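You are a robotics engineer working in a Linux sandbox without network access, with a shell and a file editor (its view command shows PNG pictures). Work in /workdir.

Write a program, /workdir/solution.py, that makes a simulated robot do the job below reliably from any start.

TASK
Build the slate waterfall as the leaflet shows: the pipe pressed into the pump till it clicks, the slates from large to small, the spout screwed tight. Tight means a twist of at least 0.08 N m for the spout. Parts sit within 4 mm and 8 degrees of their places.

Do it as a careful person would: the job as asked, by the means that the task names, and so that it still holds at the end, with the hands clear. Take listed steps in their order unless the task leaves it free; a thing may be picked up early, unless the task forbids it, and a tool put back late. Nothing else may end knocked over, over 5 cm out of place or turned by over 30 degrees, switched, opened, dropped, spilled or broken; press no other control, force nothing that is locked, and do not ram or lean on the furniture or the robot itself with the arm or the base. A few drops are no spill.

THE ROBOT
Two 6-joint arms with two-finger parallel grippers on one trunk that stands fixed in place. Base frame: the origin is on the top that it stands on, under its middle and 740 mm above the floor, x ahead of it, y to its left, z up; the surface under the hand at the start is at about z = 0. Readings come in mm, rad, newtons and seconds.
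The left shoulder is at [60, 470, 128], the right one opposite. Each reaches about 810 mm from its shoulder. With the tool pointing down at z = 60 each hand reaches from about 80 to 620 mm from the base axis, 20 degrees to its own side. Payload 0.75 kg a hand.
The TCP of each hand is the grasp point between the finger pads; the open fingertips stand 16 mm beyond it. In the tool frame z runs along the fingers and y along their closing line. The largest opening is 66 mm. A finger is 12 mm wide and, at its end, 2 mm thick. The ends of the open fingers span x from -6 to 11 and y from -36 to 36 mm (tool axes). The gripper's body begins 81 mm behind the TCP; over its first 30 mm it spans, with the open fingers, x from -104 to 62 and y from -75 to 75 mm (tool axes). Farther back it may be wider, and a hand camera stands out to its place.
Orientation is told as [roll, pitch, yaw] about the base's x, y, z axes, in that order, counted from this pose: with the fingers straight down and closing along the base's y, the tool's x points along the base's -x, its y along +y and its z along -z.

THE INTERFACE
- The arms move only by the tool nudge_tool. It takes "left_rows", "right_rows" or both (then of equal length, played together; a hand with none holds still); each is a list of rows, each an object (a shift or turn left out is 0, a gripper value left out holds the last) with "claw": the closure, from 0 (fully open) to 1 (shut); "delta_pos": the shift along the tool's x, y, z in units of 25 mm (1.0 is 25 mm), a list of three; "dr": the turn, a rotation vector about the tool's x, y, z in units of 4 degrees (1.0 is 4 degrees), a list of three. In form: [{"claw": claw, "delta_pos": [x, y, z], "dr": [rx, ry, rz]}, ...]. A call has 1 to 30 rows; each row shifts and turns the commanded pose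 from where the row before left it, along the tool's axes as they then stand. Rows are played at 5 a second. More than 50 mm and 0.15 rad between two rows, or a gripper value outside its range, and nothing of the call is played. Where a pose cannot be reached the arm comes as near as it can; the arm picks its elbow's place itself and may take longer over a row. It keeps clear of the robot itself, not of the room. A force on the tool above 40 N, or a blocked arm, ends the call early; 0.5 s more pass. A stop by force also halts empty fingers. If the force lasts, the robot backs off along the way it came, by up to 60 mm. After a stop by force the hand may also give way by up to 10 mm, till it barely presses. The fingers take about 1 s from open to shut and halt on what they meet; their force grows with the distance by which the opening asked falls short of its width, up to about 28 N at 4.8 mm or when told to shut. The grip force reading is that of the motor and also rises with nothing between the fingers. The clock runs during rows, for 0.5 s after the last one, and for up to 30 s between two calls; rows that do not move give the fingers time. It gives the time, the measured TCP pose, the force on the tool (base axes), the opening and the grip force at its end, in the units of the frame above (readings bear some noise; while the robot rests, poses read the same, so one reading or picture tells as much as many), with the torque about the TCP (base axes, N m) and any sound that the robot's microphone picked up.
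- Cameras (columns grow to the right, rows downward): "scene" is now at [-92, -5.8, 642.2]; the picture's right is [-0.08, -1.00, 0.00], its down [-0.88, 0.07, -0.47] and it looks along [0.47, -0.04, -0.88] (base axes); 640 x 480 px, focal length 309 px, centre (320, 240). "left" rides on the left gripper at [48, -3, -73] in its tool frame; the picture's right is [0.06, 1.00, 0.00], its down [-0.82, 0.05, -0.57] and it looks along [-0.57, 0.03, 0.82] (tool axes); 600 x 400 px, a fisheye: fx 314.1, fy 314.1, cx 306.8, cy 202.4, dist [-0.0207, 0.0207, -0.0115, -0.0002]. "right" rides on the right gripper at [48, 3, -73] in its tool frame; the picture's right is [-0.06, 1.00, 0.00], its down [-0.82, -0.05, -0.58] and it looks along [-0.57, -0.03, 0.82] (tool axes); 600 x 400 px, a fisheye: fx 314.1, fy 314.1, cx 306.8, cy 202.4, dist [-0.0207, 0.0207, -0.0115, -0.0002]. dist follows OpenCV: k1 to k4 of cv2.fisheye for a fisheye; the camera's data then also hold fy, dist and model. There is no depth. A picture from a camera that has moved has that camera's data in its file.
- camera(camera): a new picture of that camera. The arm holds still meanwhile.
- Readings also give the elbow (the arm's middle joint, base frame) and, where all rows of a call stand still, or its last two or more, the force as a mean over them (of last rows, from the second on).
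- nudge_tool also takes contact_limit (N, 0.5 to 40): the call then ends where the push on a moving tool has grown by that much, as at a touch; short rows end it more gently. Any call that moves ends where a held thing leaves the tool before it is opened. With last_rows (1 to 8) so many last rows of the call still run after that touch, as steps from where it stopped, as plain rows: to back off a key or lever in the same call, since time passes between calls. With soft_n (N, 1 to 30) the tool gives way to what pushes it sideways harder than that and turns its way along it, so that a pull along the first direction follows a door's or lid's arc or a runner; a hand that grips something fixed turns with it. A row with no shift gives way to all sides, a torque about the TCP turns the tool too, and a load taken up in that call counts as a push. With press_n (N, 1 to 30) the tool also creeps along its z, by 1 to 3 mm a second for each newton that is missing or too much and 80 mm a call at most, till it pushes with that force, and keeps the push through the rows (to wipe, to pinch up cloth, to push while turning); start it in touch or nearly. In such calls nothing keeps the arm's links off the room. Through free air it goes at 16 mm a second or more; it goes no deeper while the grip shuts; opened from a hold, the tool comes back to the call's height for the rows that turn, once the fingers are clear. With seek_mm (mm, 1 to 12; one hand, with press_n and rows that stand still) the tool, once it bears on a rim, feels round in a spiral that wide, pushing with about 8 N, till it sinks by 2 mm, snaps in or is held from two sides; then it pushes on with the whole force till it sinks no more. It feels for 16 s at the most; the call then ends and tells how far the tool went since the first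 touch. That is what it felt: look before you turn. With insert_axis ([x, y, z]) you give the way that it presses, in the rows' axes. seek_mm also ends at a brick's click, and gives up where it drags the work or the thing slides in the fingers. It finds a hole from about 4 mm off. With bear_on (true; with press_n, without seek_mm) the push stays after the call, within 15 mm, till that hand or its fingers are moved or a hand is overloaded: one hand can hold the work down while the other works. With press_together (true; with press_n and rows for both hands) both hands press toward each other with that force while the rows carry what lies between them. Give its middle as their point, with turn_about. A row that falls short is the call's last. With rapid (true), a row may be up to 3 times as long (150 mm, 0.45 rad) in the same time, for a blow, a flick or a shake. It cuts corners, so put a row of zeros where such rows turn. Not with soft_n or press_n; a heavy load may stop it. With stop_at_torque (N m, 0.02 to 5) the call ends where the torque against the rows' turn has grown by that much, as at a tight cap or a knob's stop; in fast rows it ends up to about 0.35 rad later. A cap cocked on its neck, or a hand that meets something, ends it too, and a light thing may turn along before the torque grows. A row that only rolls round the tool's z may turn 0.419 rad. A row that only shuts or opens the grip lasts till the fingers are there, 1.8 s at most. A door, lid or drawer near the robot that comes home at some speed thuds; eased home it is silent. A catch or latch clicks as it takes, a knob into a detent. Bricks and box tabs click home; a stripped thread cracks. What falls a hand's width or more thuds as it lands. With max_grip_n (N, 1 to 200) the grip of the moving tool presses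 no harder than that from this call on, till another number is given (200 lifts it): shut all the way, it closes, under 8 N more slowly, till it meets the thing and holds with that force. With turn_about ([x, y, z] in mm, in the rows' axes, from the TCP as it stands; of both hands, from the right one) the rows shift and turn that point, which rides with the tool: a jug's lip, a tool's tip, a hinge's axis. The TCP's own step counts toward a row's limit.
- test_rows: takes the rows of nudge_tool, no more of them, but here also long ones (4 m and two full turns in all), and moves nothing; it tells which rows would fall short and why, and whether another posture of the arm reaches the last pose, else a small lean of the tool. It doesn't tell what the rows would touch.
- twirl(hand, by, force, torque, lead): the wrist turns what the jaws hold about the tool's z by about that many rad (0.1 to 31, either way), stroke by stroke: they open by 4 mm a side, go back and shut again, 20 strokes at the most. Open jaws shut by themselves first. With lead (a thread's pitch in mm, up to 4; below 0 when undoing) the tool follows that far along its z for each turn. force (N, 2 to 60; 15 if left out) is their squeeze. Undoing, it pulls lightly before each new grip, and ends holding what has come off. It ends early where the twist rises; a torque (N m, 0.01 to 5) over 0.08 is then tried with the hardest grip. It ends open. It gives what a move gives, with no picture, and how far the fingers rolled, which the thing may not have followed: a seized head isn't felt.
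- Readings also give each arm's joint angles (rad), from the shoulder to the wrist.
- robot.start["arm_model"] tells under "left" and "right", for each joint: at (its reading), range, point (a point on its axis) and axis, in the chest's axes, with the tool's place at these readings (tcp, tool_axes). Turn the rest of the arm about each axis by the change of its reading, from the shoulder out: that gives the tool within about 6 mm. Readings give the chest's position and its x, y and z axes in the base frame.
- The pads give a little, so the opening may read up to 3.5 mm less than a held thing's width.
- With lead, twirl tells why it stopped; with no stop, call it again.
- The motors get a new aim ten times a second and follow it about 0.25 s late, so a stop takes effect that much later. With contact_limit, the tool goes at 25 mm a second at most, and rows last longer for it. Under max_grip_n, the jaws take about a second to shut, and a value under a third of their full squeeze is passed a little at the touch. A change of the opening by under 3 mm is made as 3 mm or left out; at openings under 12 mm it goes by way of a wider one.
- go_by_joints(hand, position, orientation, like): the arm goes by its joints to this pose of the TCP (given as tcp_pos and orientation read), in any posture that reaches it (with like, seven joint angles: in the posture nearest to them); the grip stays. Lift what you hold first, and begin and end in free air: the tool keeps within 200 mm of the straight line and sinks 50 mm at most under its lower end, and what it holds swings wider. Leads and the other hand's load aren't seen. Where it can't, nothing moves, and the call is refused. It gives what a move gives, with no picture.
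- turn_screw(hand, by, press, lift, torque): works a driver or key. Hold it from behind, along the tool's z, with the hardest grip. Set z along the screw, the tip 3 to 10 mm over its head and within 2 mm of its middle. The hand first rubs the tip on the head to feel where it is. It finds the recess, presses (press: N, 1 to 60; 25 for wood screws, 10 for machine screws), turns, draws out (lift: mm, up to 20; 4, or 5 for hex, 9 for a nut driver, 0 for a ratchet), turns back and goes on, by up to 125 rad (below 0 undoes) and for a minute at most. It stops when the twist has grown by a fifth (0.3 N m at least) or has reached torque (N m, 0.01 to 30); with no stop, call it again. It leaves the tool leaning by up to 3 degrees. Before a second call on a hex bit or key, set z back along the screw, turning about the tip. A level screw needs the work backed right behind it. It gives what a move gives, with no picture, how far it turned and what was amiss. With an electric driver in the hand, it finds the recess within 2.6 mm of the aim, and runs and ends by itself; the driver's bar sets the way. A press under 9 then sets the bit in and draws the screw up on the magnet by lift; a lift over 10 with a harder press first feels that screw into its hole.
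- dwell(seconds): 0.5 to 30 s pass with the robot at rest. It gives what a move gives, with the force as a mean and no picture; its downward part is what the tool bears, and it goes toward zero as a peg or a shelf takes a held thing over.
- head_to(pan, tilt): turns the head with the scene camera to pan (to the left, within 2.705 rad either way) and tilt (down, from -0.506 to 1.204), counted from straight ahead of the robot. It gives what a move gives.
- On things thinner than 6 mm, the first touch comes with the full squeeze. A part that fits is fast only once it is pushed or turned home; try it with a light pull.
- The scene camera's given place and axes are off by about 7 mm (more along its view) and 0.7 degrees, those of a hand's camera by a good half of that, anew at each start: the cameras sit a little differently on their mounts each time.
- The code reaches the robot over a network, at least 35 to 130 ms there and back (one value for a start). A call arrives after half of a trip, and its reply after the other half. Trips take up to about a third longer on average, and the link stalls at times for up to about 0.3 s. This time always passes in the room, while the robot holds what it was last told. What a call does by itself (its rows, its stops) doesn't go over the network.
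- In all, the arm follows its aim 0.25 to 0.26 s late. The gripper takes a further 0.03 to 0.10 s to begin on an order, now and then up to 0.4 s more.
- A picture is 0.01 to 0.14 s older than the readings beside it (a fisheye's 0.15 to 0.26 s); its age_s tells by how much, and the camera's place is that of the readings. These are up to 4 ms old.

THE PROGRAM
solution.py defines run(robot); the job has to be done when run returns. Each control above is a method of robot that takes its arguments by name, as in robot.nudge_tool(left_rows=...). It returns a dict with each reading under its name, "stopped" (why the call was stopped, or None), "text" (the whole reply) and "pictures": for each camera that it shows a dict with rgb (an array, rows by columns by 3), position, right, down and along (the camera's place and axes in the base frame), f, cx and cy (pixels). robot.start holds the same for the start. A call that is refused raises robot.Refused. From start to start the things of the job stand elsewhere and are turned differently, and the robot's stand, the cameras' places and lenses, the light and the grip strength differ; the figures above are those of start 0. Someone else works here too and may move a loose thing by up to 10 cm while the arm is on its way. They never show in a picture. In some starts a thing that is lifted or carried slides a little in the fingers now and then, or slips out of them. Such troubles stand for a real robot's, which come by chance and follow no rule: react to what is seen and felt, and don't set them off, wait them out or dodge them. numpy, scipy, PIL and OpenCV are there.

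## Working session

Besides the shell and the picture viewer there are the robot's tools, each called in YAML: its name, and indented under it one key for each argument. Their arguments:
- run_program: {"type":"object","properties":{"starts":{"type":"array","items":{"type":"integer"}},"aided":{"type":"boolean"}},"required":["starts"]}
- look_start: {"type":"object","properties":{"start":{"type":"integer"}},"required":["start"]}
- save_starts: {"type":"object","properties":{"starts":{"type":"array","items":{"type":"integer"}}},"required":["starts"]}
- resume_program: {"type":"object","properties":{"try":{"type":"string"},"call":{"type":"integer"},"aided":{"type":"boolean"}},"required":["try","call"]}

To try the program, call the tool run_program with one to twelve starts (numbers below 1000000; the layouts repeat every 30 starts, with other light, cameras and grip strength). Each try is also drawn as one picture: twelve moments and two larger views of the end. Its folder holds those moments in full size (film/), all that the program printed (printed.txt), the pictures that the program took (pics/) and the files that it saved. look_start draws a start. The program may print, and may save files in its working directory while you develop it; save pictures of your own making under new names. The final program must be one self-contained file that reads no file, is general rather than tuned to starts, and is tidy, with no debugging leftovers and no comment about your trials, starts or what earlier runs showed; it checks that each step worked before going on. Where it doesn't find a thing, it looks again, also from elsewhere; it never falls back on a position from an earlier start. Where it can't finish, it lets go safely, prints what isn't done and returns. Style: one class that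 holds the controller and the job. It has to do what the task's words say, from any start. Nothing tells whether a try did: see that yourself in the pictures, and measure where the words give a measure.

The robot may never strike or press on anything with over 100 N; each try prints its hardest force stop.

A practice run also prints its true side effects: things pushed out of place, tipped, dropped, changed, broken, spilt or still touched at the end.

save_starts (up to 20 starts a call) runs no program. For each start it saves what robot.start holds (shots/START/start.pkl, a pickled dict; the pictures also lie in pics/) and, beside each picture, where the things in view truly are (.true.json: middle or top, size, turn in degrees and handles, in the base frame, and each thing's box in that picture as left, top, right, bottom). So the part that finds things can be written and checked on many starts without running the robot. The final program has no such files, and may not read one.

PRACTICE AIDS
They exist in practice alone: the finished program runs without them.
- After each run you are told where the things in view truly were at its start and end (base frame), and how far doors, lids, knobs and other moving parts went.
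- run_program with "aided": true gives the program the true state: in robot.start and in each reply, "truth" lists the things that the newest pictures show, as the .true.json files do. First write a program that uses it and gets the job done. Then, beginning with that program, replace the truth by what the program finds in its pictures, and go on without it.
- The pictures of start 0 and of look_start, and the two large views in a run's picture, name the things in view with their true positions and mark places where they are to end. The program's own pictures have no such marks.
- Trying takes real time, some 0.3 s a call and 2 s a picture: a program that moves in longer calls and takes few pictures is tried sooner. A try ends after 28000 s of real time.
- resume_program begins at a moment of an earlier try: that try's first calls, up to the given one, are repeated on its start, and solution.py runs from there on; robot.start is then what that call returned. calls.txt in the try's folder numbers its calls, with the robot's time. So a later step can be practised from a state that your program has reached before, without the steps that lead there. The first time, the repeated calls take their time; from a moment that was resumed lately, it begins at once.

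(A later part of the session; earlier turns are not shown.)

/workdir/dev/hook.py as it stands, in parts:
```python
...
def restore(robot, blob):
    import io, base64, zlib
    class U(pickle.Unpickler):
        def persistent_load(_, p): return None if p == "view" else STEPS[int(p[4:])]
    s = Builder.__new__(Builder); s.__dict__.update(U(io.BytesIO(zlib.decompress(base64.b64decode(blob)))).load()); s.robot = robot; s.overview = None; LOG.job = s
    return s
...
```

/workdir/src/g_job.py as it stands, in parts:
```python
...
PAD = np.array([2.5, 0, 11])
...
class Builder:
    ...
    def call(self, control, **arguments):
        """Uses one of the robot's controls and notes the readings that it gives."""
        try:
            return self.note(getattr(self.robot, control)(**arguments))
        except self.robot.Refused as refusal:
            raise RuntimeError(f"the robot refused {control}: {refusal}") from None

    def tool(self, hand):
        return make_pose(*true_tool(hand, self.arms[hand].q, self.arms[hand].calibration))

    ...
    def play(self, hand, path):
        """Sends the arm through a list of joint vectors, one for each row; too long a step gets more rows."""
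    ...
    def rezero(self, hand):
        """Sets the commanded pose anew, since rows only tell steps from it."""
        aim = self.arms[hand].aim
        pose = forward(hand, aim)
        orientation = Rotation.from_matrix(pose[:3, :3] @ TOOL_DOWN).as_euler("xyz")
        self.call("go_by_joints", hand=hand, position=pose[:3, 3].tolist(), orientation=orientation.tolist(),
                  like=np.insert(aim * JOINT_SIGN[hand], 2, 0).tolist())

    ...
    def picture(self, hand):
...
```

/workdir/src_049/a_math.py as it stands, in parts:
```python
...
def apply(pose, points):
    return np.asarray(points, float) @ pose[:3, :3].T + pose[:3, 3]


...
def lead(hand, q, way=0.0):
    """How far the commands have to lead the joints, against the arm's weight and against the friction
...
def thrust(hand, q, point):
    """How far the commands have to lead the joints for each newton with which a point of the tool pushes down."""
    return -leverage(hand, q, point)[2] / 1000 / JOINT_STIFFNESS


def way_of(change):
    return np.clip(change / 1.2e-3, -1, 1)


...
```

```bash
cd /workdir; cat st lg; grep -n -A70 "install ======== pipe" runs/051_start135/log.txt | cut -c1-260 | head -130
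```

```text
#!/bin/bash
# st run...: short story of each run
for r in "$@"; do echo "## $(ls -d /workdir/runs/$r* | xargs basename) $(tail -2 /workdir/runs/$r*/printed.txt | tr '\n' ' ' | cut -c1-200)"
grep -E "TROUBLE|REPLY|REFUSED|SKIPPED|confirm -> False|insert -> False|ease_in|enter -> False|put_down|FAULT" /workdir/runs/$r*/log.txt | sed 's/; the commanded pose is now the measured one//; s/nudge_tool//' | cut -c1-${W:-170}
grep "install ==" /workdir/runs/$r*/log.txt | awk '{printf "%s:%s ", $4, $1}'; echo; done
#!/bin/bash
# lg run [pattern]
grep -E "${2:-.}" /workdir/runs/$1*/log.txt | cut -c1-${W:-330}
44: 258 install ======== pipe
45- 267 confirm -> True left pipe (225.2 595.5 5.0 y0.0 t0.0) 1.91 #74 true riser pipe [228.0, 593.0, 84.0] y-87
46- 267 pick pipe left lean 41 w 12 cost 5.8 from (225.2 595.5 5.0 y165.0 t0.0) to (388.4 258.7 27.2 y61.8 t0.0)
47- 279 fit#75 approach pipe sup 0.87 seen 0.96 n90 moved [-0.1  1.2 -0.4] [-0.1  0.3  0. ]
48- 288 steps 83:-0.0,-0.0,-0.2|1 73:0.5,-0.6,-0.1|1 65:0.2,-0.4,-0.1|2 58:-0.3,0.4,-0.5|2 52:0.6,-0.3,0.3|2 47:0.8,-0.4,-0.1|1 43:0.3,0.6,0.0|1
49- 294 check_hold -> #76 sup 0.90 moved [-0.7  0.5 -0.8] [ 0.  1. -0.] at (227.7 595.3 99.4 y165.1 t1.5) w10.6
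50- 294 pick -> width 10.6
51- 294 place left
52- 302 check_hold -> #77 sup 0.86 moved [ 0.  0. -0.] [ 0. -0.  0.] at (387.3 256.5 98.9 y61.9 t0.4) w10.6
53- 305 check_hold -> #78 sup 0.90 moved [0. 0. 0.] [ 0. -0. -0.] at (387.2 256.3 69.1 y61.8 t0.6) w10.6
54- 305 fit#79 check_guide basin sup 0.97 seen 0.46 n99 moved [ 0.1  0.8 -0.4] [0. 0. 0.]
55- 305 fit#80 check_guide pump sup 0.75 seen 0.39 n38 moved [ 0.6 -0.3  0.1] [ 0.  -0.   0.1]
56- 309 lower -> 64:-1.3,-1.2,-0.1|1 58:-0.5,0.3,-1.6|2 53:0.4,0.1,-0.9|1 49:0.5,-0.7,0.5|2 46:-0.5,-0.7,-0.3|-0
57- 313 enter -> True after 4 steps: 45:-0.5,-0.3,-0.1|1 42:0.0,-0.1,-0.7|1 38:0.1,-0.3,1.0|1 35:-0.2,-0.1,-0.3|1
58- 315 lower -> CONTACT 28:-0.4,-0.3,0.3|2 25:-0.4,-0.5,1.5|5 22:0.6,0.1,4.2|10
59- 315 insert -> True rel (0.4 -0.5 0.4 y-0.1 t0.7)
60- 331 fit#86 measure built pipe sup 0.81 seen 1.00 n115 moved [ 0.2 -0.2  0.8] [ 0.1  0.1 -0. ] rel (-0.1 -0.8 26.8 y-29.7 t0.1)
61- 331 inspect -> left basin (387.5 258.6 0.0 y91.6 t0.0) true waterfall basin [385.0, 252.0, 28.0] y-89
62- 331 review -> None
63- 331 plan_regrip -> left lean 0 w 8 cost 0.1 from (388.2 258.5 26.8 y-28.2 t0.1) to False
64- 338 fit#87 approach pipe sup 0.85 seen 1.00 n97 moved [-0.   0.1  0.2] [0.2 0.2 0. ]
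65- 345 steps 220:-0.1,0.1,1.7|2 210:-0.0,0.0,0.3|3 202:0.3,0.2,-1.1|2 195:0.0,-0.2,0.3|2 189:-0.3,-0.1,-1.1|2 184:-0.1,0.3,0.0|2 180:0.0,0.2,-0.1|2
66- 362 press_home -> False
67- 362 TROUBLE in complete the pipe hasn't clicked
68- 362 recover 
69: 364 install ======== pipe
70- 376 fit#93 measure built pipe sup 0.86 seen 1.00 n116 moved [ 0.2 -0.1  0.8] [-0.1  0.1  0. ] rel (-0.1 -0.7 26.8 y-29.7 t0.2)
71- 376 inspect -> left basin (387.5 258.6 -0.0 y91.6 t0.0) true waterfall basin [385.0, 252.0, 28.0] y-89
72- 376 review -> None
73- 376 plan_regrip -> left lean 10 w 8 cost 0.7 from (388.3 258.5 26.8 y-28.1 t0.2) to False
74- 384 fit#94 approach pipe sup 0.81 seen 1.00 n107 moved [-0.  -0.6 -0.1] [-0.1  0.2 -0. ]
75- 391 steps 221:0.2,-0.1,-0.2|2 211:-0.2,0.5,0.8|2 203:0.2,0.9,-2.0|3 196:-0.2,0.7,-1.0|3 190:0.1,-0.3,-0.5|3 185:-0.5,-0.3,-0.1|3 181:0.7,-1.0,0.1|3
76- 408 press_home -> False
77- 408 TROUBLE in complete the pipe hasn't clicked
78- 408 recover 
79: 410 install ======== pipe
80- 422 fit#100 measure built pipe sup 0.79 seen 1.00 n116 moved [ 0.2 -0.5  0.3] [ 0.   0.1 -0. ] rel (-0.3 -1.1 26.2 y-29.7 t0.1)
81- 422 inspect -> left basin (387.5 258.5 0.0 y91.6 t0.0) true waterfall basin [385.0, 252.0, 28.0] y-89
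82- 422 review -> None
83- 422 plan_regrip -> left lean -12 w 8 cost 1.2 from (388.5 258.2 26.3 y-43.2 t0.1) to False
84- 429 fit#101 approach pipe sup 0.82 seen 1.00 n76 moved [ 0.8 -1.4 -0.6] [-0.2 -0.   0. ]
85- 436 steps 220:0.7,0.8,-0.2|1 210:-0.4,-0.6,1.0|2 202:0.1,-0.2,0.9|2 195:-0.2,-0.5,1.1|2 189:-0.4,0.0,0.3|2 184:-0.2,-0.3,-0.4|2 180:-0.3,-0.4,-2.2|1
86- 453 press_home -> False
87- 453 TROUBLE in complete the pipe hasn't clicked
88- 453 recover 
89: 455 install ======== pipe
90- 467 fit#107 measure built pipe sup 0.81 seen 1.00 n116 moved [ 0.6 -0.2  0.3] [-0.2  0.  -0. ] rel (0.2 -1.0 26.3 y-29.7 t0.2)
91- 467 inspect -> left basin (387.2 258.7 0.0 y91.6 t0.0) true waterfall basin [385.0, 252.0, 28.0] y-89
92- 467 review -> None
93- 467 plan_regrip -> left lean 18 w 8 cost 1.7 from (388.2 259.0 26.3 y-28.2 t0.2) to False
94- 475 fit#108 approach pipe sup 0.78 seen 1.00 n106 moved [ 1.  -1.5  0.3] [-0.3 -0.2 -0. ]
95- 482 steps 222:0.1,-0.5,1.1|3 212:0.4,0.7,-1.8|1 204:-0.2,0.4,-0.9|2 197:-1.1,0.0,-0.1|3 191:-1.2,0.0,-0.9|2 186:0.0,0.2,-0.6|2 182:-0.1,0.5,0.4|2
96- 488 REPLY nudge_tool None ['heard: snap']
97- 491 press_home -> True
98- 502 fit#114 measure built pipe sup 0.82 seen 1.00 n116 moved [ 0.6 -0.2 -0.1] [-0.1 -0.  -0. ] rel (0.2 -1.0 25.9 y-29.7 t0.1)
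99- 502 inspect -> left basin (387.5 258.6 0.0 y91.6 t0.0) true waterfall basin [385.0, 252.0, 28.0] y-89
100- 502 review -> None
101- 502 install ======== deck
102- 508 confirm -> True left deck (409.4 518.0 0.0 y84.4 t0.0) 1.99 #115 true basin deck [411.0, 511.0, 11.0] y-96
103- 508 pick deck left lean 41 w 28 cost 2.1 from (409.4 518.0 0.0 y84.4 t0.0) to (388.5 258.8 46.0 y91.6 t0.0)
104- 519 fit#116 approach deck sup 0.95 seen 0.76 n307 moved [ 0.2 -0.4 -1.3] [0. 0. 0.]
105- 526 steps 55:-0.9,0.3,0.5|2 45:0.1,0.3,-0.1|2 37:-0.1,-0.4,0.1|1 30:-0.8,-0.3,-0.4|2 24:-0.5,0.2,-0.2|2 19:0.6,0.6,-0.2|2 15:0.7,0.6,-0.3|2
106- 532 check_hold -> #117 sup 0.72 moved [-0.3 -0.4 -0.1] [ 0.1  0.2 -0.1] at (410.4 519.7 98.6 y84.3 t0.2) w27.2
107- 532 pick -> width 27.2
108- 532 place left
109- 538 check_hold -> #118 sup 0.71 moved [ 0. -0. -0.] [-0.  0. -0.] at (388.8 260.2 206.0 y91.5 t0.5) w27.2
110- 538 fit#119 check_guide basin sup 0.00 seen 0.00 n0 moved [0. 0. 0.] [0. 0. 0.]
111- 538 fit#120 check_guide pipe sup 0.00 seen 0.00 n0 moved [0. 0. 0.] [0. 0. 0.]
112- 542 lower -> 198:-0.1,0.9,-2.2|0 192:0.7,1.1,-1.0|0 187:0.9,0.8,-1.3|0 183:-0.2,0.6,-2.7|1 180:-0.0,0.5,-0.2|0
113- 546 enter -> True after 4 steps: 179:-0.8,0.7,-1.2|1 176:-1.0,0.3,0.1|0 172:0.4,0.2,0.9|0 170:1.0,-0.3,0.5|-0
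114- 565 lower -> CONTACT 152:-0.6,-0.2,0.4|1 147:-0.8,-0.2,-0.1|0 142:0.3,0.2,-0.0|1 137:0.1,0.0,1.0|0 132:0.7,-0.1,-0.2|0 127:0.9,-0.2,0.2|1 122:0.6,0.0,-0.5|1 .. 67:-0.4,0.1,-0.7|2 62:0.0,-0.0,-0.0|1 57:0.8,-0.3,-0.2|1 52:1.1,-0.8,2.3|4 47:1.5,-1.4,3.9|8
115- 567 check_hold -> #136 sup 0.79 moved [-0.  -0.4  0.2] [-1.5  0.1  0. ] at (386.8 259.6 60.7 y91.1 t1.5) w27.2
116- 574 lower -> CONTACT 65:-1.4,0.8,-5.3|-6 61:-0.2,1.0,-2.8|-1 58:0.0,0.7,-1.5|-2 55:-0.6,-0.1,-1.4|0 52:-0.8,-0.0,-1.7|1 49:-0.7,0.1,0.1|1 46:-0.2,0.0,0.7|-0 43:0.0,-0.3,2.1|5 40:0.4,-1.2,5.0|10
117- 574 ease_in -> True(387.9 257.4 45.0 y91.9 t0.6)
118- 574 insert -> True rel (-1.4 0.6 -1.0 y0.4 t0.6)
119- 592 fit#142 measure built pipe sup 0.91 seen 0.86 n100 moved [ 0.3  0.3 -0.4] [ 0.1  0.1 -0. ] rel (0.2 -0.4 25.6 y-29.7 t0.1)
120- 592 fit#143 measure deck sup 0.98 seen 0.86 n410 moved [-0.8 -0.7 -0.8] [ 0.2 -0.1  0. ] rel (-0.6 -1.2 45.2 y0.0 t0.2)
121- 592 inspect -> left basin (387.6 258.5 -0.0 y91.6 t0.0) true waterfall basin [385.0, 252.0, 28.0] y-89
122- 592 review -> None
123- 592 install ======== cup
124- 620 TROUBLE in confirm the right hand's views of the basin don't agree
125- 620 recover 
126- 640 survey -> leaflets [array([539. , 266.5]), array([ 535.9, -591.8]), array([ 374.5, 1257.7])] largest(235,224)0.98 middle(394,15)0.97 large(130,324)0.96 small(405,-147)0.95 smallest(569,-72)0.94 spout(318,-208)0.86 spacer(269,33)0.70 spacer(581,-172)0.
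127- 640 install ======== cup
128- 663 TROUBLE in confirm the right hand's views of the basin don't agree
129- 663 recover 
130- 682 survey -> leaflets [array([539. , 266.5]), array([ 535.9, -591.8]), array([ 374.5, 1257.7])] largest(233,226)0.98 middle(394,15)0.97 large(130,324)0.97 small(405,-147)0.95 smallest(569,-71)0.94 spout(318,-208)0.86 spacer(269,33)0.70 spacer(581,-172)0.
131- 682 install ======== cup
132- 705 TROUBLE in confirm the right hand's views of the basin don't agree
133- 705 recover 
134- 724 survey -> leaflets [array([539. , 266.5]), array([ 535.9, -591.8]), array([ 374.5, 1257.7])] largest(233,226)0.98 middle(394,15)0.97 large(130,324)0.97 small(405,-147)0.95 smallest(569,-71)0.94 spout(312,-206)0.89 spacer(267,34)0.70 spacer(575,-171)0.
135- 724 install ======== cup
136- 747 TROUBLE in confirm the right hand's views of the basin don't agree
137- 747 recover 
138- 766 survey -> leaflets [array([539. , 266.5]), array([ 535.9, -591.8]), array([ 374.5, 1257.7])] largest(233,226)0.98 middle(394,15)0.97 large(130,324)0.97 small(405,-147)0.95 smallest(570,-71)0.94 spout(312,-206)0.91 spacer(267,34)0.70 spacer(575,-171)0.
139- 766 install ======== cup
140- 789 TROUBLE in confirm the right hand's views of the basin don't agree
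141- 789 recover 
142- 808 survey -> leaflets [array([539. , 266.5]), array([ 535.9, -591.8]), array([ 374.5, 1257.7])] largest(233,226)0.98 middle(394,15)0.97 large(130,324)0.97 smallest(570,-71)0.95 small(405,-147)0.95 spout(312,-206)0.91 spacer(265,35)0.70 spacer(580,-172)0.
143- 808 install ======== cup
144- 832 TROUBLE in confirm the right hand's views of the basin don't agree
145- 832 recover 
```

```bash
cd /workdir; cat src/a_math.py | sed -n 60,236p
```

```text
    return pose


def upright(x, y, z=0.0, yaw=0.0):
    return make_pose((x, y, z), turn(2, yaw))


def inverse(pose):
    return make_pose(-pose[:3, :3].T @ pose[:3, 3], pose[:3, :3].T)


def apply(pose, points):
    return np.asarray(points, float) @ pose[:3, :3].T + pose[:3, 3]


def shifted(pose, step):
    return make_pose(pose[:3, 3] + step, pose[:3, :3])


def yaw_of(pose):
    return math.atan2(pose[1, 0], pose[0, 0])


def tilt_of(pose):
    return math.acos(min(1.0, abs(pose[2, 2])))


def tool_axes(heading, lean=0.0, roll=0.0):
    """Fingers down, the camera looking toward `heading`; `lean` swings the fingertips that way."""
    return turn(2, heading) @ turn(1, -lean) @ turn(0, roll) @ TOOL_DOWN


def facing(direction):
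    """Axes whose z points along `direction`."""
    return turn(2, math.atan2(direction[1], direction[0])) @ turn(1, math.atan2(norm(direction[:2]), direction[2]))


def chain(hand, q):
    """Elbow, wrist, TCP and tool axes for joint angles q (one vector or a stack)."""
    q = np.asarray(q, float)
    upper = turn(2, q[..., 0]) @ turn(1, q[..., 1])
    fore = upper @ turn(1, q[..., 2])
    axes = fore @ turn(2, q[..., 3]) @ turn(1, q[..., 4]) @ turn(2, q[..., 5])
    elbow = SHOULDER[hand] + upper @ UPPER_ARM
    wrist = elbow + FOREARM * fore[..., 2]
    return elbow, wrist, wrist + HAND_LENGTH * axes[..., 2], axes


def forward(hand, q):
    return make_pose(*chain(hand, q)[2:])


def backward(hand, pose, flipped=False):
    """Joint angles with the elbow up that give this pose, or None beyond the reach."""
    wrist = pose[:3, 3] - HAND_LENGTH * pose[:3, 2] - SHOULDER[hand]
    upper, span = norm(UPPER_ARM), norm(wrist)
    if not 40 < span < upper + FOREARM:
        return None
    slope = math.atan2(norm(wrist[:2]), wrist[2])
    shoulder = slope - math.acos((upper ** 2 + span ** 2 - FOREARM ** 2) / (2 * upper * span))
    shoulder -= math.atan2(UPPER_ARM[0], UPPER_ARM[2])
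    fore = slope + math.acos((FOREARM ** 2 + span ** 2 - upper ** 2) / (2 * FOREARM * span))
    waist = math.atan2(wrist[1], wrist[0])
    rest = (turn(2, waist) @ turn(1, fore)).T @ pose[:3, :3]
    roll, bend = math.atan2(rest[1, 2], rest[0, 2]), math.acos(np.clip(rest[2, 2], -1, 1))
    spin = math.atan2(rest[2, 1], -rest[2, 0])
    if flipped:
        roll, bend, spin = wrap(roll + math.pi), -bend, wrap(spin + math.pi)
    return np.array([waist, shoulder, fore - shoulder, roll, bend, spin])


def lead(hand, q, way=0.0):
    """How far the commands have to lead the joints, against the arm's weight and against the friction
    of joints that are to move forward (`way` 1) or backward (-1)."""
    elbow, wrist = (((point - SHOULDER[hand]) * turn(2, q[..., 0])[..., 0]).sum(-1) for point in chain(hand, q)[:2])
    weight, friction = np.zeros_like(q), np.zeros_like(q) + (5.7, 0, 8, 2.5, 2.6, 4)
    weight[..., 1], weight[..., 2], friction[..., 1] = (110 - wrist) / 19, (elbow - wrist) / 30, np.abs(wrist) / 39
    return (weight + friction * way) / 1000


def leverage(hand, q, point):
    """How far a point of the tool moves with each joint (3 x 6, mm/rad)."""
    tcp, axes = chain(hand, np.vstack([q, q + 1e-5 * np.eye(6)]))[2:]
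    places = tcp + axes @ point
    return (places[1:] - places[0]).T / 1e-5


def thrust(hand, q, point):
    """How far the commands have to lead the joints for each newton with which a point of the tool pushes down."""
    return -leverage(hand, q, point)[2] / 1000 / JOINT_STIFFNESS


def way_of(change):
    return np.clip(change / 1.2e-3, -1, 1)


# An arm's calibration: joint offsets, the camera's shift and turn on its mount, the base's shift
# and tilt, and the sag of shoulder and elbow at full stretch. These are their expected sizes.
CALIBRATION_SPREAD = np.r_[np.radians([1.0, 0.6, 0.6, 2.5, 2.0, 2.5]), [3.5] * 3, np.radians([0.4] * 3),
                           [2.5, 2.5, 1.5], np.radians([0.12, 0.12]), np.radians([0.3, 0.3])]


def joint_errors(q, calibration):
    errors = np.zeros_like(q) + calibration[:6]
    fore = np.sin(q[..., 1] + q[..., 2])
    errors[..., 1] += calibration[17] * (np.sin(q[..., 1] + 0.2) + fore) / 2
    errors[..., 2] += calibration[18] * fore
    return errors


def base_error(hand, calibration):
    tilt = turn(0, calibration[15]) @ turn(1, calibration[16])
    return make_pose(SHOULDER[hand] - tilt @ SHOULDER[hand] + calibration[12:15], tilt)


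def true_tool(hand, q, calibration):
    """Where the TCP and the tool axes truly are when the motors read q."""
    base = base_error(hand, calibration)
    tcp, axes = chain(hand, q + joint_errors(q, calibration))[2:]
    return apply(base, tcp), base[:3, :3] @ axes


def true_mount(mount, calibration):
    return make_pose(mount[:3, 3] + calibration[6:9], from_rotvec(calibration[9:12]) @ mount[:3, :3])


# ---------------------------------------------------------------- cameras

def project(lens, points):
    """Pixels of points given in the camera's frame."""
    x, y, z = np.moveaxis(points, -1, 0)
    if lens.dist is None:
        scale = 1 / np.maximum(z, 1e-3)
    else:
        radius = np.hypot(x, y) + 1e-9
        angle = np.minimum(np.arctan2(radius, z), 1.45)
        scale = angle * np.polyval(np.r_[lens.dist[::-1], 1], angle ** 2) / radius
    return np.stack([lens.cx + lens.fx * scale * x, lens.cy + lens.fy * scale * y], -1)


def pixels(view, points):
    return project(view.lens, (np.asarray(points, float) - view.pose[:3, 3]) @ view.pose[:3, :3])


def sample(image, uv):
    """Interpolated values of an image at pixels uv (any shape), zero outside of it."""
    flat = np.asarray(uv, np.float32).reshape(-1, 2)
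    padded = np.zeros((-(-max(len(flat), 1) // 512) * 512, 2), np.float32)
    padded[:len(flat)] = flat
    values = cv2.remap(image, padded.reshape(-1, 512, 2), None, cv2.INTER_LINEAR)
    return values.reshape((-1,) + image.shape[2:])[:len(flat)].reshape(uv.shape[:-1] + image.shape[2:])


def blur(image, sigma):
    return cv2.GaussianBlur(image, (0, 0), sigma)


def tones(rgb):
    """Log brightness, redness and blueness."""
    red, green, blue = np.moveaxis(np.log(rgb.astype(np.float32) + 12), -1, 0)
    return np.stack([(red + green + blue) / 3, red - green, blue - green], -1)


def make_view(picture):
    lens = Record(fx=picture["f"], fy=picture.get("fy", picture["f"]), cx=picture["cx"], cy=picture["cy"],
                  dist=np.array(picture["dist"]) if picture.get("dist") is not None else None)
    axes = from_rotvec(to_rotvec(np.array([picture["right"], picture["down"], picture["along"]]).T))
    rgb = blur(np.asarray(picture["rgb"], np.float32), 0.7)
    free = np.zeros(rgb.shape[:2], np.float32)
    free[3:-3, 3:-3] = 1
    if lens.dist is not None:
        rows, columns = np.indices(free.shape)
        free[np.hypot(columns - lens.cx, rows - lens.cy) > 1.02 * lens.fx] = 0
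    return Record(lens=lens, pose=make_pose(picture["position"], axes), rgb=rgb, tones=tones(rgb), free=free,
                  hand=None, q=None, fields={})
```

```bash
cd /workdir; ls runs/051_start135/ | head -50; cat mkexp; ls dev/exp*; awk -F'[ ,]+' 'NR>1' runs/051_start135/calls.txt | sed -n 1,3p | cut -c1-300; grep -n "34[5-9]\.\|35[0-9]\.\|36[0-2]\." runs/051_start135/calls.txt | cut -c1-200 | head -30
```

```text
calls.txt
ck_00_47.pkl
ck_01_100.pkl
ck_02_168.pkl
ck_03_343.pkl
ck_04_421.pkl
film
film.png
fits.pkl
log.txt
pics
printed.txt
solution.py
steps.pkl
#!/bin/bash
# mkexp checkpoint.pkl exp.py
cd /workdir; cat src/[a-z]_*.py dev/hook.py > solution.py
python3 -c "import sys,zlib,base64; print('BLOB=%r' % base64.b64encode(zlib.compress(open('$1','rb').read())).decode())" >> solution.py
cat dev/$2 >> solution.py; python3 -c "import solution"; echo $1
dev/exp1.py
dev/exp10.py
dev/exp2.py
dev/exp3.py
dev/exp4.py
dev/exp5.py
dev/exp6.py
dev/exp7.py
dev/exp8.py
dev/exp9.py
dev/exp_sc.py
2 8.4 s nudge_tool
3 10.2 s head_to
4 11.3 s dwell
241:241 345.4 s nudge_tool
242:242 346.7 s nudge_tool
243:243 348.0 s dwell
244:244 350.8 s nudge_tool
245:245 353.6 s nudge_tool
246:246 356.4 s nudge_tool
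247:247 359.2 s nudge_tool
248:248 360.5 s nudge_tool
249:249 362.5 s nudge_tool
```

```bash
cd /workdir; for r in runs/04[2-9]* runs/05*; do [ -f $r/log.txt ] && echo "$r $(grep -B3 'press_home ->' $r/log.txt | grep -E 'steps|snap|press_home' | awk '{printf "%s %s %s| ", $1,$2,($2=="press_home"?$4:"")}') $(grep -m1 -n snap $r/log.txt | cut -c1-12) $(grep -m1 plan_regrip $r/log.txt | cut -c20-40)"; done
```

```text
runs/042_start61 341 steps | 346 REPLY | 349 press_home True|  72: 346 REPL  left lean 0 w 8 cost
runs/042_start66   
runs/042_start67   
runs/042_start74 305 steps | 310 REPLY | 313 press_home True|  65: 310 REPL  left lean 18 w 8 cos
runs/042_start79 384 steps | 389 REPLY | 393 press_home True|  72: 389 REPL  left lean 18 w 8 cos
runs/042_start81 350 steps | 356 REPLY | 359 press_home True|  68: 356 REPL  left lean 10 w 8 cos
runs/043_start81    left lean 24 w 25 co
runs/044_start81    left lean 24 w 25 co
runs/045_start81    left lean 24 w 25 co
runs/046_start79    right lean 30 w 25 c
runs/047_start79    left lean 24 w 25 co
runs/048_start79    left lean 24 w 25 co
runs/049_start107   
runs/049_start118 331 steps | 336 REPLY | 340 press_home True|  71: 336 REPL  left lean 0 w 8 cost
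runs/049_start96   
runs/049_start97 387 steps | 393 REPLY | 396 press_home True|  75: 393 REPL  left lean 0 w 8 cost
runs/049_start98 516 steps | 521 REPLY | 524 press_home True|  88: 521 REPL  left lean 26 w 8 cos
runs/049_start99   
runs/051_start126 506 steps | 511 REPLY | 515 press_home True|  78: 511 REPL  left lean 0 w 8 cost
runs/051_start127 394 steps | 402 REPLY | 406 press_home True|  74: 402 REPL  left lean 0 w 8 cost
runs/051_start129   
runs/051_start135 345 steps | 362 press_home False| 391 steps | 408 press_home False| 436 steps | 453 press_home False| 482 steps | 488 REPLY | 491 press_home True|  96: 488 REPL  left lean 0 w 8 cost
runs/051_start137 468 steps | 474 REPLY | 477 press_home True|  80: 474 REPL  left lean 0 w 8 cost
runs/051_start149 384 steps | 390 REPLY | 394 press_home True|  73: 390 REPL  left lean 0 w 8 cost
```

```bash
cd /workdir; cat dev/exp10.py | head -20; cat > dev/exp11.py <<'EOF'
def _run(robot):
    s = restore(robot, BLOB)
    r = s.call("dwell", seconds=0.5)
    hand = "left"; arm = s.arms[hand]
    rest = arm.q; arm.aim = rest + lead(hand, rest)
    s.rezero(hand)
    z0 = apply(s.tool(hand), PAD)
    print("q", np.round(rest, 2), "open", arm.opening, z0)
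    s.picture(hand)
    for force in (5, 10, 15, 20, 25, 30, 35, 40):
        give = force * thrust(hand, rest, PAD)
        firm = rest + lead(hand, rest, way_of(give)) + give
        try: s.play(hand, [*np.linspace(arm.aim, firm, 3)[1:], firm, firm, firm])
        except RuntimeError as e: print(e); break
        print(force, "F", arm.force, "moved", apply(s.tool(hand), PAD) - z0, "w", arm.opening, "dq", np.round(1000 * (firm - arm.q)), s.clicked)
        if force in (15, 30): s.picture(hand)
        if s.clicked: break
    s.picture(hand)
EOF
./mkexp runs/051_start135/ck_03_343.pkl exp11.py
```

```text
def truths():
    return " ".join("%s %s y%.0f" % (t["name"][:8], t["centre"], t["yaw"]) for t in LOG.truth if t["name"] in ("spout","riser pipe","smallest slate","basin"))
_ti = Builder.stroke
def stroke(s, hand, poses, *a):
    out = []; st = Builder.steer
    def spy(s, h, p, *a):
        m = st(s, h, p, *a); out.append(m); return m
    Builder.steer = spy; r = _ti(s, hand, poses, *a); Builder.steer = st; o = np.array(out[2:])
    print(hand[0], "lean %.0f" % math.degrees(tilt_of(poses[0])), " ".join("%.0f" % (100 * x) for x in r), "miss", o.min(0), o.max(0)); return r
Builder.stroke = stroke
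def _run(robot):
    s = restore(robot, BLOB); s.review(); spout = s.built[-1]; print(pp(spout.pose), truths())
    s.tighten(spout); print(s.review(), pp(spout.pose), pp(s.basin.pose), truths())
runs/051_start135/ck_03_343.pkl
```

resume_program:
  try: "051_start135"
  call: 243
  aided: true

```text
start 135: the program ran to its end; ended at 354 s after 7 calls; force stops 0; side effects: fall pipe is still touched; picture: runs/052_start135/film.png
truly, at the start (base frame, mm): waterfall basin middle [385.0, 252.0, 28.0], turned -89.0 degrees; cordless pump middle [267.0, 507.0, 17.0], turned 106.0 degrees; filter jacket middle [175.0, 720.0, 13.0], turned 107.0 degrees; basin deck middle [411.0, 511.0, 11.0], turned -96.0 degrees; largest slate middle [225.0, 219.0, 5.0], turned -89.0 degrees; spacer middle [259.0, 31.0, 7.0], turned 41.0 degrees; large slate middle [122.0, 318.0, 5.0], turned -123.0 degrees; spacer middle [74.0, 170.0, 7.0], turned 28.0 degrees; middle slate middle [386.0, 12.0, 5.0], turned 132.0 degrees; spacer middle [567.0, -171.0, 7.0], turned -160.0 degrees; small slate middle [391.0, -146.0, 5.0], turned -105.0 degrees; spacer middle [93.0, 31.0, 7.0], turned -85.0 degrees; smallest slate middle [559.0, -73.0, 5.0], turned -154.0 degrees; plant cup middle [198.0, 46.0, 33.0], turned -124.0 degrees; plant cup middle [243.0, -113.0, 33.0], turned 144.0 degrees; riser pipe middle [228.0, 593.0, 84.0], turned -87.0 degrees
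truly, at the end (base frame, mm): waterfall basin middle [385.0, 252.0, 28.0], turned -89.0 degrees; cordless pump middle [385.0, 252.0, 23.0], turned 91.0 degrees; filter jacket middle [386.0, 252.0, 25.0], turned -89.0 degrees; basin deck middle [411.0, 511.0, 11.0], turned -96.0 degrees; largest slate middle [225.0, 219.0, 5.0], turned -89.0 degrees; spacer middle [259.0, 31.0, 7.0], turned 41.0 degrees; large slate middle [122.0, 318.0, 5.0], turned -123.0 degrees; spacer middle [74.0, 170.0, 7.0], turned 28.0 degrees; middle slate middle [386.0, 12.0, 5.0], turned 132.0 degrees; spacer middle [567.0, -171.0, 7.0], turned -160.0 degrees; small slate middle [391.0, -146.0, 5.0], turned -105.0 degrees; spacer middle [93.0, 31.0, 7.0], turned -85.0 degrees; smallest slate middle [559.0, -73.0, 5.0], turned -154.0 degrees; plant cup middle [198.0, 46.0, 33.0], turned -124.0 degrees; plant cup middle [243.0, -113.0, 33.0], turned 144.0 degrees; riser pipe middle [386.0, 252.0, 106.0], turned 165.0 degrees
q [-0.6  0.1  1.5 -0.1  1.5 -0.1] open 10.9 [387.8 259.1 179.3]
5 F [ 2.3 -1.5 10.3] moved [ 1.9 -0.8 -0.8] w 10.9 dq [-0.  1.  2.  0.  5.  1.] True
rec 0 tests 0 END t=354 cpu=0 pics=2
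```

```bash
cd /workdir; cat > dev/holds.py <<'EOF'
import re,sys,glob
for d in sorted(sum((glob.glob('/workdir/runs/%s*'%a) for a in sys.argv[1:]),[])):
    try: L=open(d+'/log.txt').read().splitlines()
    except: continue
    kind=None;n=0
    for l in L:
        m=re.match(r'\s*(\d+) pick (.*?) (left|right) lean (-?\d+)',l)
        if m: kind=m.group(2)+' '+m.group(3)[0]+m.group(4); n=0
        m=re.match(r'\s*(\d+) check_hold -> #(\d+) sup (\S+) moved \[(.*?)\] \[(.*?)\]',l)
        if m:
            a=[float(x) for x in m.group(4).split()]; b=[float(x) for x in m.group(5).split()]
            big=max(map(abs,a))>(2.0 if n==0 else 0.6) or max(map(abs,b))>(3 if n==0 else 1) or float(m.group(3))<0.55
            if big: print(d[-12:],m.group(1),kind,'n',n,'#',m.group(2),'sup',m.group(3),a,b)
            n+=1
EOF
python3 dev/holds.py 042 049 051
```

```text
/042_start61 296 pipe l41 n 1 # 75 sup 0.79 [-1.2, 0.2, 0.8] [0.2, 1.7, 0.0]
/042_start74 387 deck l41 n 2 # 92 sup 0.86 [-0.2, 0.3, 0.2] [1.2, 0.5, 0.4]
/042_start74 724 cup r24 n 0 # 212 sup 0.83 [3.5, -0.4, 1.0] [-0.0, -2.6, 0.0]
/042_start74 802 cup r24 n 0 # 229 sup 0.79 [3.5, -0.4, 0.6] [0.1, -2.8, -0.0]
/042_start74 1326 spacer r24 n 0 # 342 sup 0.76 [2.4, -0.3, -3.4] [0.4, 3.0, 0.0]
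/042_start79 526 cup r24 n 0 # 130 sup 0.82 [2.0, 0.3, 2.3] [-0.1, -1.1, 0.0]
/042_start79 911 large slate r30 n 0 # 204 sup 0.89 [-0.1, 0.3, -3.4] [0.0, 0.3, -0.5]
/042_start79 1016 spacer r30 n 2 # 227 sup 0.76 [0.6, -1.0, -2.7] [-0.1, -0.7, -0.0]
/042_start79 1181 spacer r30 n 1 # 273 sup 0.79 [3.0, -0.4, -3.5] [0.9, 3.4, 0.0]
/042_start79 1421 smallest slate r24 n 1 # 321 sup 0.79 [-1.4, 0.1, -3.0] [-0.5, -0.4, -0.0]
/042_start79 1505 spout r30 n 1 # 346 sup 0.89 [-0.7, 0.1, -1.4] [0.2, 3.2, 0.0]
/042_start81 812 spacer r30 n 1 # 222 sup 0.80 [2.5, -0.2, -3.2] [0.2, 3.6, -0.0]
/042_start81 951 spacer r24 n 1 # 261 sup 0.75 [3.3, 0.3, -4.0] [0.6, 1.4, -0.0]
/042_start81 971 spacer r24 n 2 # 267 sup 0.75 [-2.7, -0.3, 3.2] [-0.8, -1.4, -0.0]
/042_start81 1134 spacer r24 n 1 # 313 sup 0.69 [0.8, 0.0, -1.0] [2.0, -0.6, 0.0]
049_start118 847 spacer r38 n 0 # 237 sup 0.81 [0.6, -0.6, -1.2] [0.6, 3.6, -0.0]
049_start118 1180 spacer r38 n 0 # 316 sup 0.82 [0.5, -0.5, 0.5] [0.2, 3.7, 0.0]
049_start118 1246 small slate r24 n 0 # 340 sup 0.00 [0.0, 0.0, 0.0] [0.0, 0.0, 0.0]
049_start118 1257 small slate r24 n 1 # 350 sup 0.00 [0.0, 0.0, 0.0] [0.0, 0.0, 0.0]
/049_start96 147 pump l18 n 2 # 51 sup 0.90 [0.7, -0.0, -1.9] [0.1, -2.1, 0.2]
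/049_start97 244 jacket l24 n 1 # 59 sup 0.87 [-0.3, -0.0, -4.1] [0.0, -0.4, -0.1]
/049_start97 484 deck l41 n 2 # 115 sup 0.81 [-0.0, 0.0, -4.3] [0.1, 0.3, 2.3]
/049_start98 1037 spacer r30 n 0 # 269 sup 0.76 [1.3, 0.4, -2.2] [-0.0, 3.0, -0.0]
/049_start98 1620 spacer r18 n 1 # 369 sup 0.53 [-0.0, -0.0, -0.0] [-0.0, -0.0, -0.0]
/049_start99 212 pump l24 n 1 # 82 sup 0.89 [0.2, 0.1, -3.5] [0.1, -0.5, 0.4]
051_start126 144 pump l18 n 1 # 44 sup 0.90 [-0.5, 0.0, -1.4] [0.8, 2.0, -0.6]
051_start126 246 jacket l30 n 0 # 66 sup 0.67 [-2.3, -0.6, 1.8] [0.8, 8.2, -0.5]
051_start126 264 jacket l30 n 1 # 76 sup 0.60 [-2.5, -0.5, -1.0] [0.8, 6.4, -0.2]
051_start126 453 pipe l41 n 1 # 149 sup 0.83 [-2.4, -0.4, 2.4] [-0.0, -0.2, 0.0]
051_start126 592 deck l41 n 2 # 187 sup 0.80 [-0.5, 0.2, 0.1] [0.5, 1.9, 0.2]
051_start126 758 cup r46 n 0 # 239 sup 0.82 [3.8, 1.0, -2.5] [0.8, -0.1, 0.0]
051_start126 1065 large slate l24 n 0 # 314 sup 0.00 [0.0, 0.0, 0.0] [0.0, 0.0, 0.0]
051_start126 1070 large slate l24 n 1 # 324 sup 0.00 [0.0, 0.0, 0.0] [0.0, 0.0, 0.0]
051_start126 1228 spacer l38 n 0 # 357 sup 0.73 [2.2, -0.1, -1.2] [-0.6, 3.6, -0.0]
051_start126 1450 spacer r18 n 1 # 405 sup 0.54 [-0.0, 0.0, -0.0] [0.0, 0.0, -0.0]
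051_start126 1577 small slate r30 n 0 # 431 sup 0.00 [0.0, 0.0, 0.0] [0.0, 0.0, 0.0]
051_start126 1585 small slate r30 n 1 # 441 sup 0.00 [0.0, 0.0, 0.0] [0.0, 0.0, 0.0]
051_start126 1733 spacer l0 n 1 # 470 sup 0.57 [0.1, 0.3, -1.1] [-1.0, 1.2, 0.0]
051_start127 336 pipe l41 n 0 # 64 sup 0.90 [0.8, -0.6, -2.8] [0.5, -1.2, -0.0]
051_start127 630 cup r46 n 0 # 149 sup 0.86 [3.6, -0.6, -0.8] [-0.3, -0.1, -0.0]
051_start127 808 largest slate r24 n 1 # 224 sup 0.88 [-0.8, -0.1, -5.8] [-0.2, 0.7, -0.2]
051_start127 1526 small slate l18 n 0 # 378 sup 0.81 [-0.2, -0.9, -2.3] [-0.2, -0.5, -0.2]
051_start129 348 pipe l41 n 1 # 86 sup 0.90 [2.5, 0.2, -2.2] [0.1, -3.3, -0.0]
051_start129 366 pipe l41 n 4 # 103 sup 0.87 [-2.8, 0.8, 0.3] [1.1, 3.7, 0.0]
051_start129 380 pipe l41 n 6 # 119 sup 0.90 [-3.4, -0.1, 1.0] [-0.1, 4.5, 0.0]
051_start135 227 jacket l10 n 1 # 62 sup 0.89 [-0.4, -0.1, -2.8] [-0.3, 0.9, 0.2]
051_start135 567 deck l41 n 2 # 136 sup 0.79 [-0.0, -0.4, 0.2] [-1.5, 0.1, 0.0]
051_start137 552 deck l41 n 2 # 146 sup 0.70 [0.1, -0.5, 0.3] [-1.7, -0.1, 0.3]
051_start137 676 cup l18 n 1 # 175 sup 0.52 [-0.0, 0.0, -0.0] [0.0, 0.0, -0.0]
051_start137 841 largest slate l24 n 0 # 218 sup 0.75 [0.9, 0.5, 0.1] [2.4, -0.3, 5.3]
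051_start137 983 spacer l30 n 1 # 257 sup 0.79 [0.5, -0.2, -2.0] [-0.3, 4.6, 0.0]
051_start137 1076 large slate l18 n 0 # 279 sup 0.90 [0.0, -0.1, -3.4] [-0.3, -0.1, -0.5]
051_start137 1319 middle slate l10 n 1 # 342 sup 0.89 [-0.3, -0.1, -2.2] [-0.3, 0.3, 0.1]
051_start137 1408 middle slate l18 n 1 # 372 sup 0.88 [-0.1, 0.1, -5.3] [0.1, 0.5, 0.3]
051_start137 1579 spacer l24 n 0 # 420 sup 0.75 [3.0, 0.3, -2.9] [0.0, 2.5, 0.0]
051_start137 1604 spacer l24 n 2 # 427 sup 0.69 [-2.7, 0.4, 3.1] [0.3, -1.7, -0.0]
051_start149 336 pipe l41 n 1 # 85 sup 0.90 [1.7, -0.2, -1.7] [-0.1, -2.4, 0.0]
051_start149 602 cup r24 n 1 # 191 sup 0.70 [0.1, -0.1, -3.0] [-0.3, 0.4, -0.0]
```

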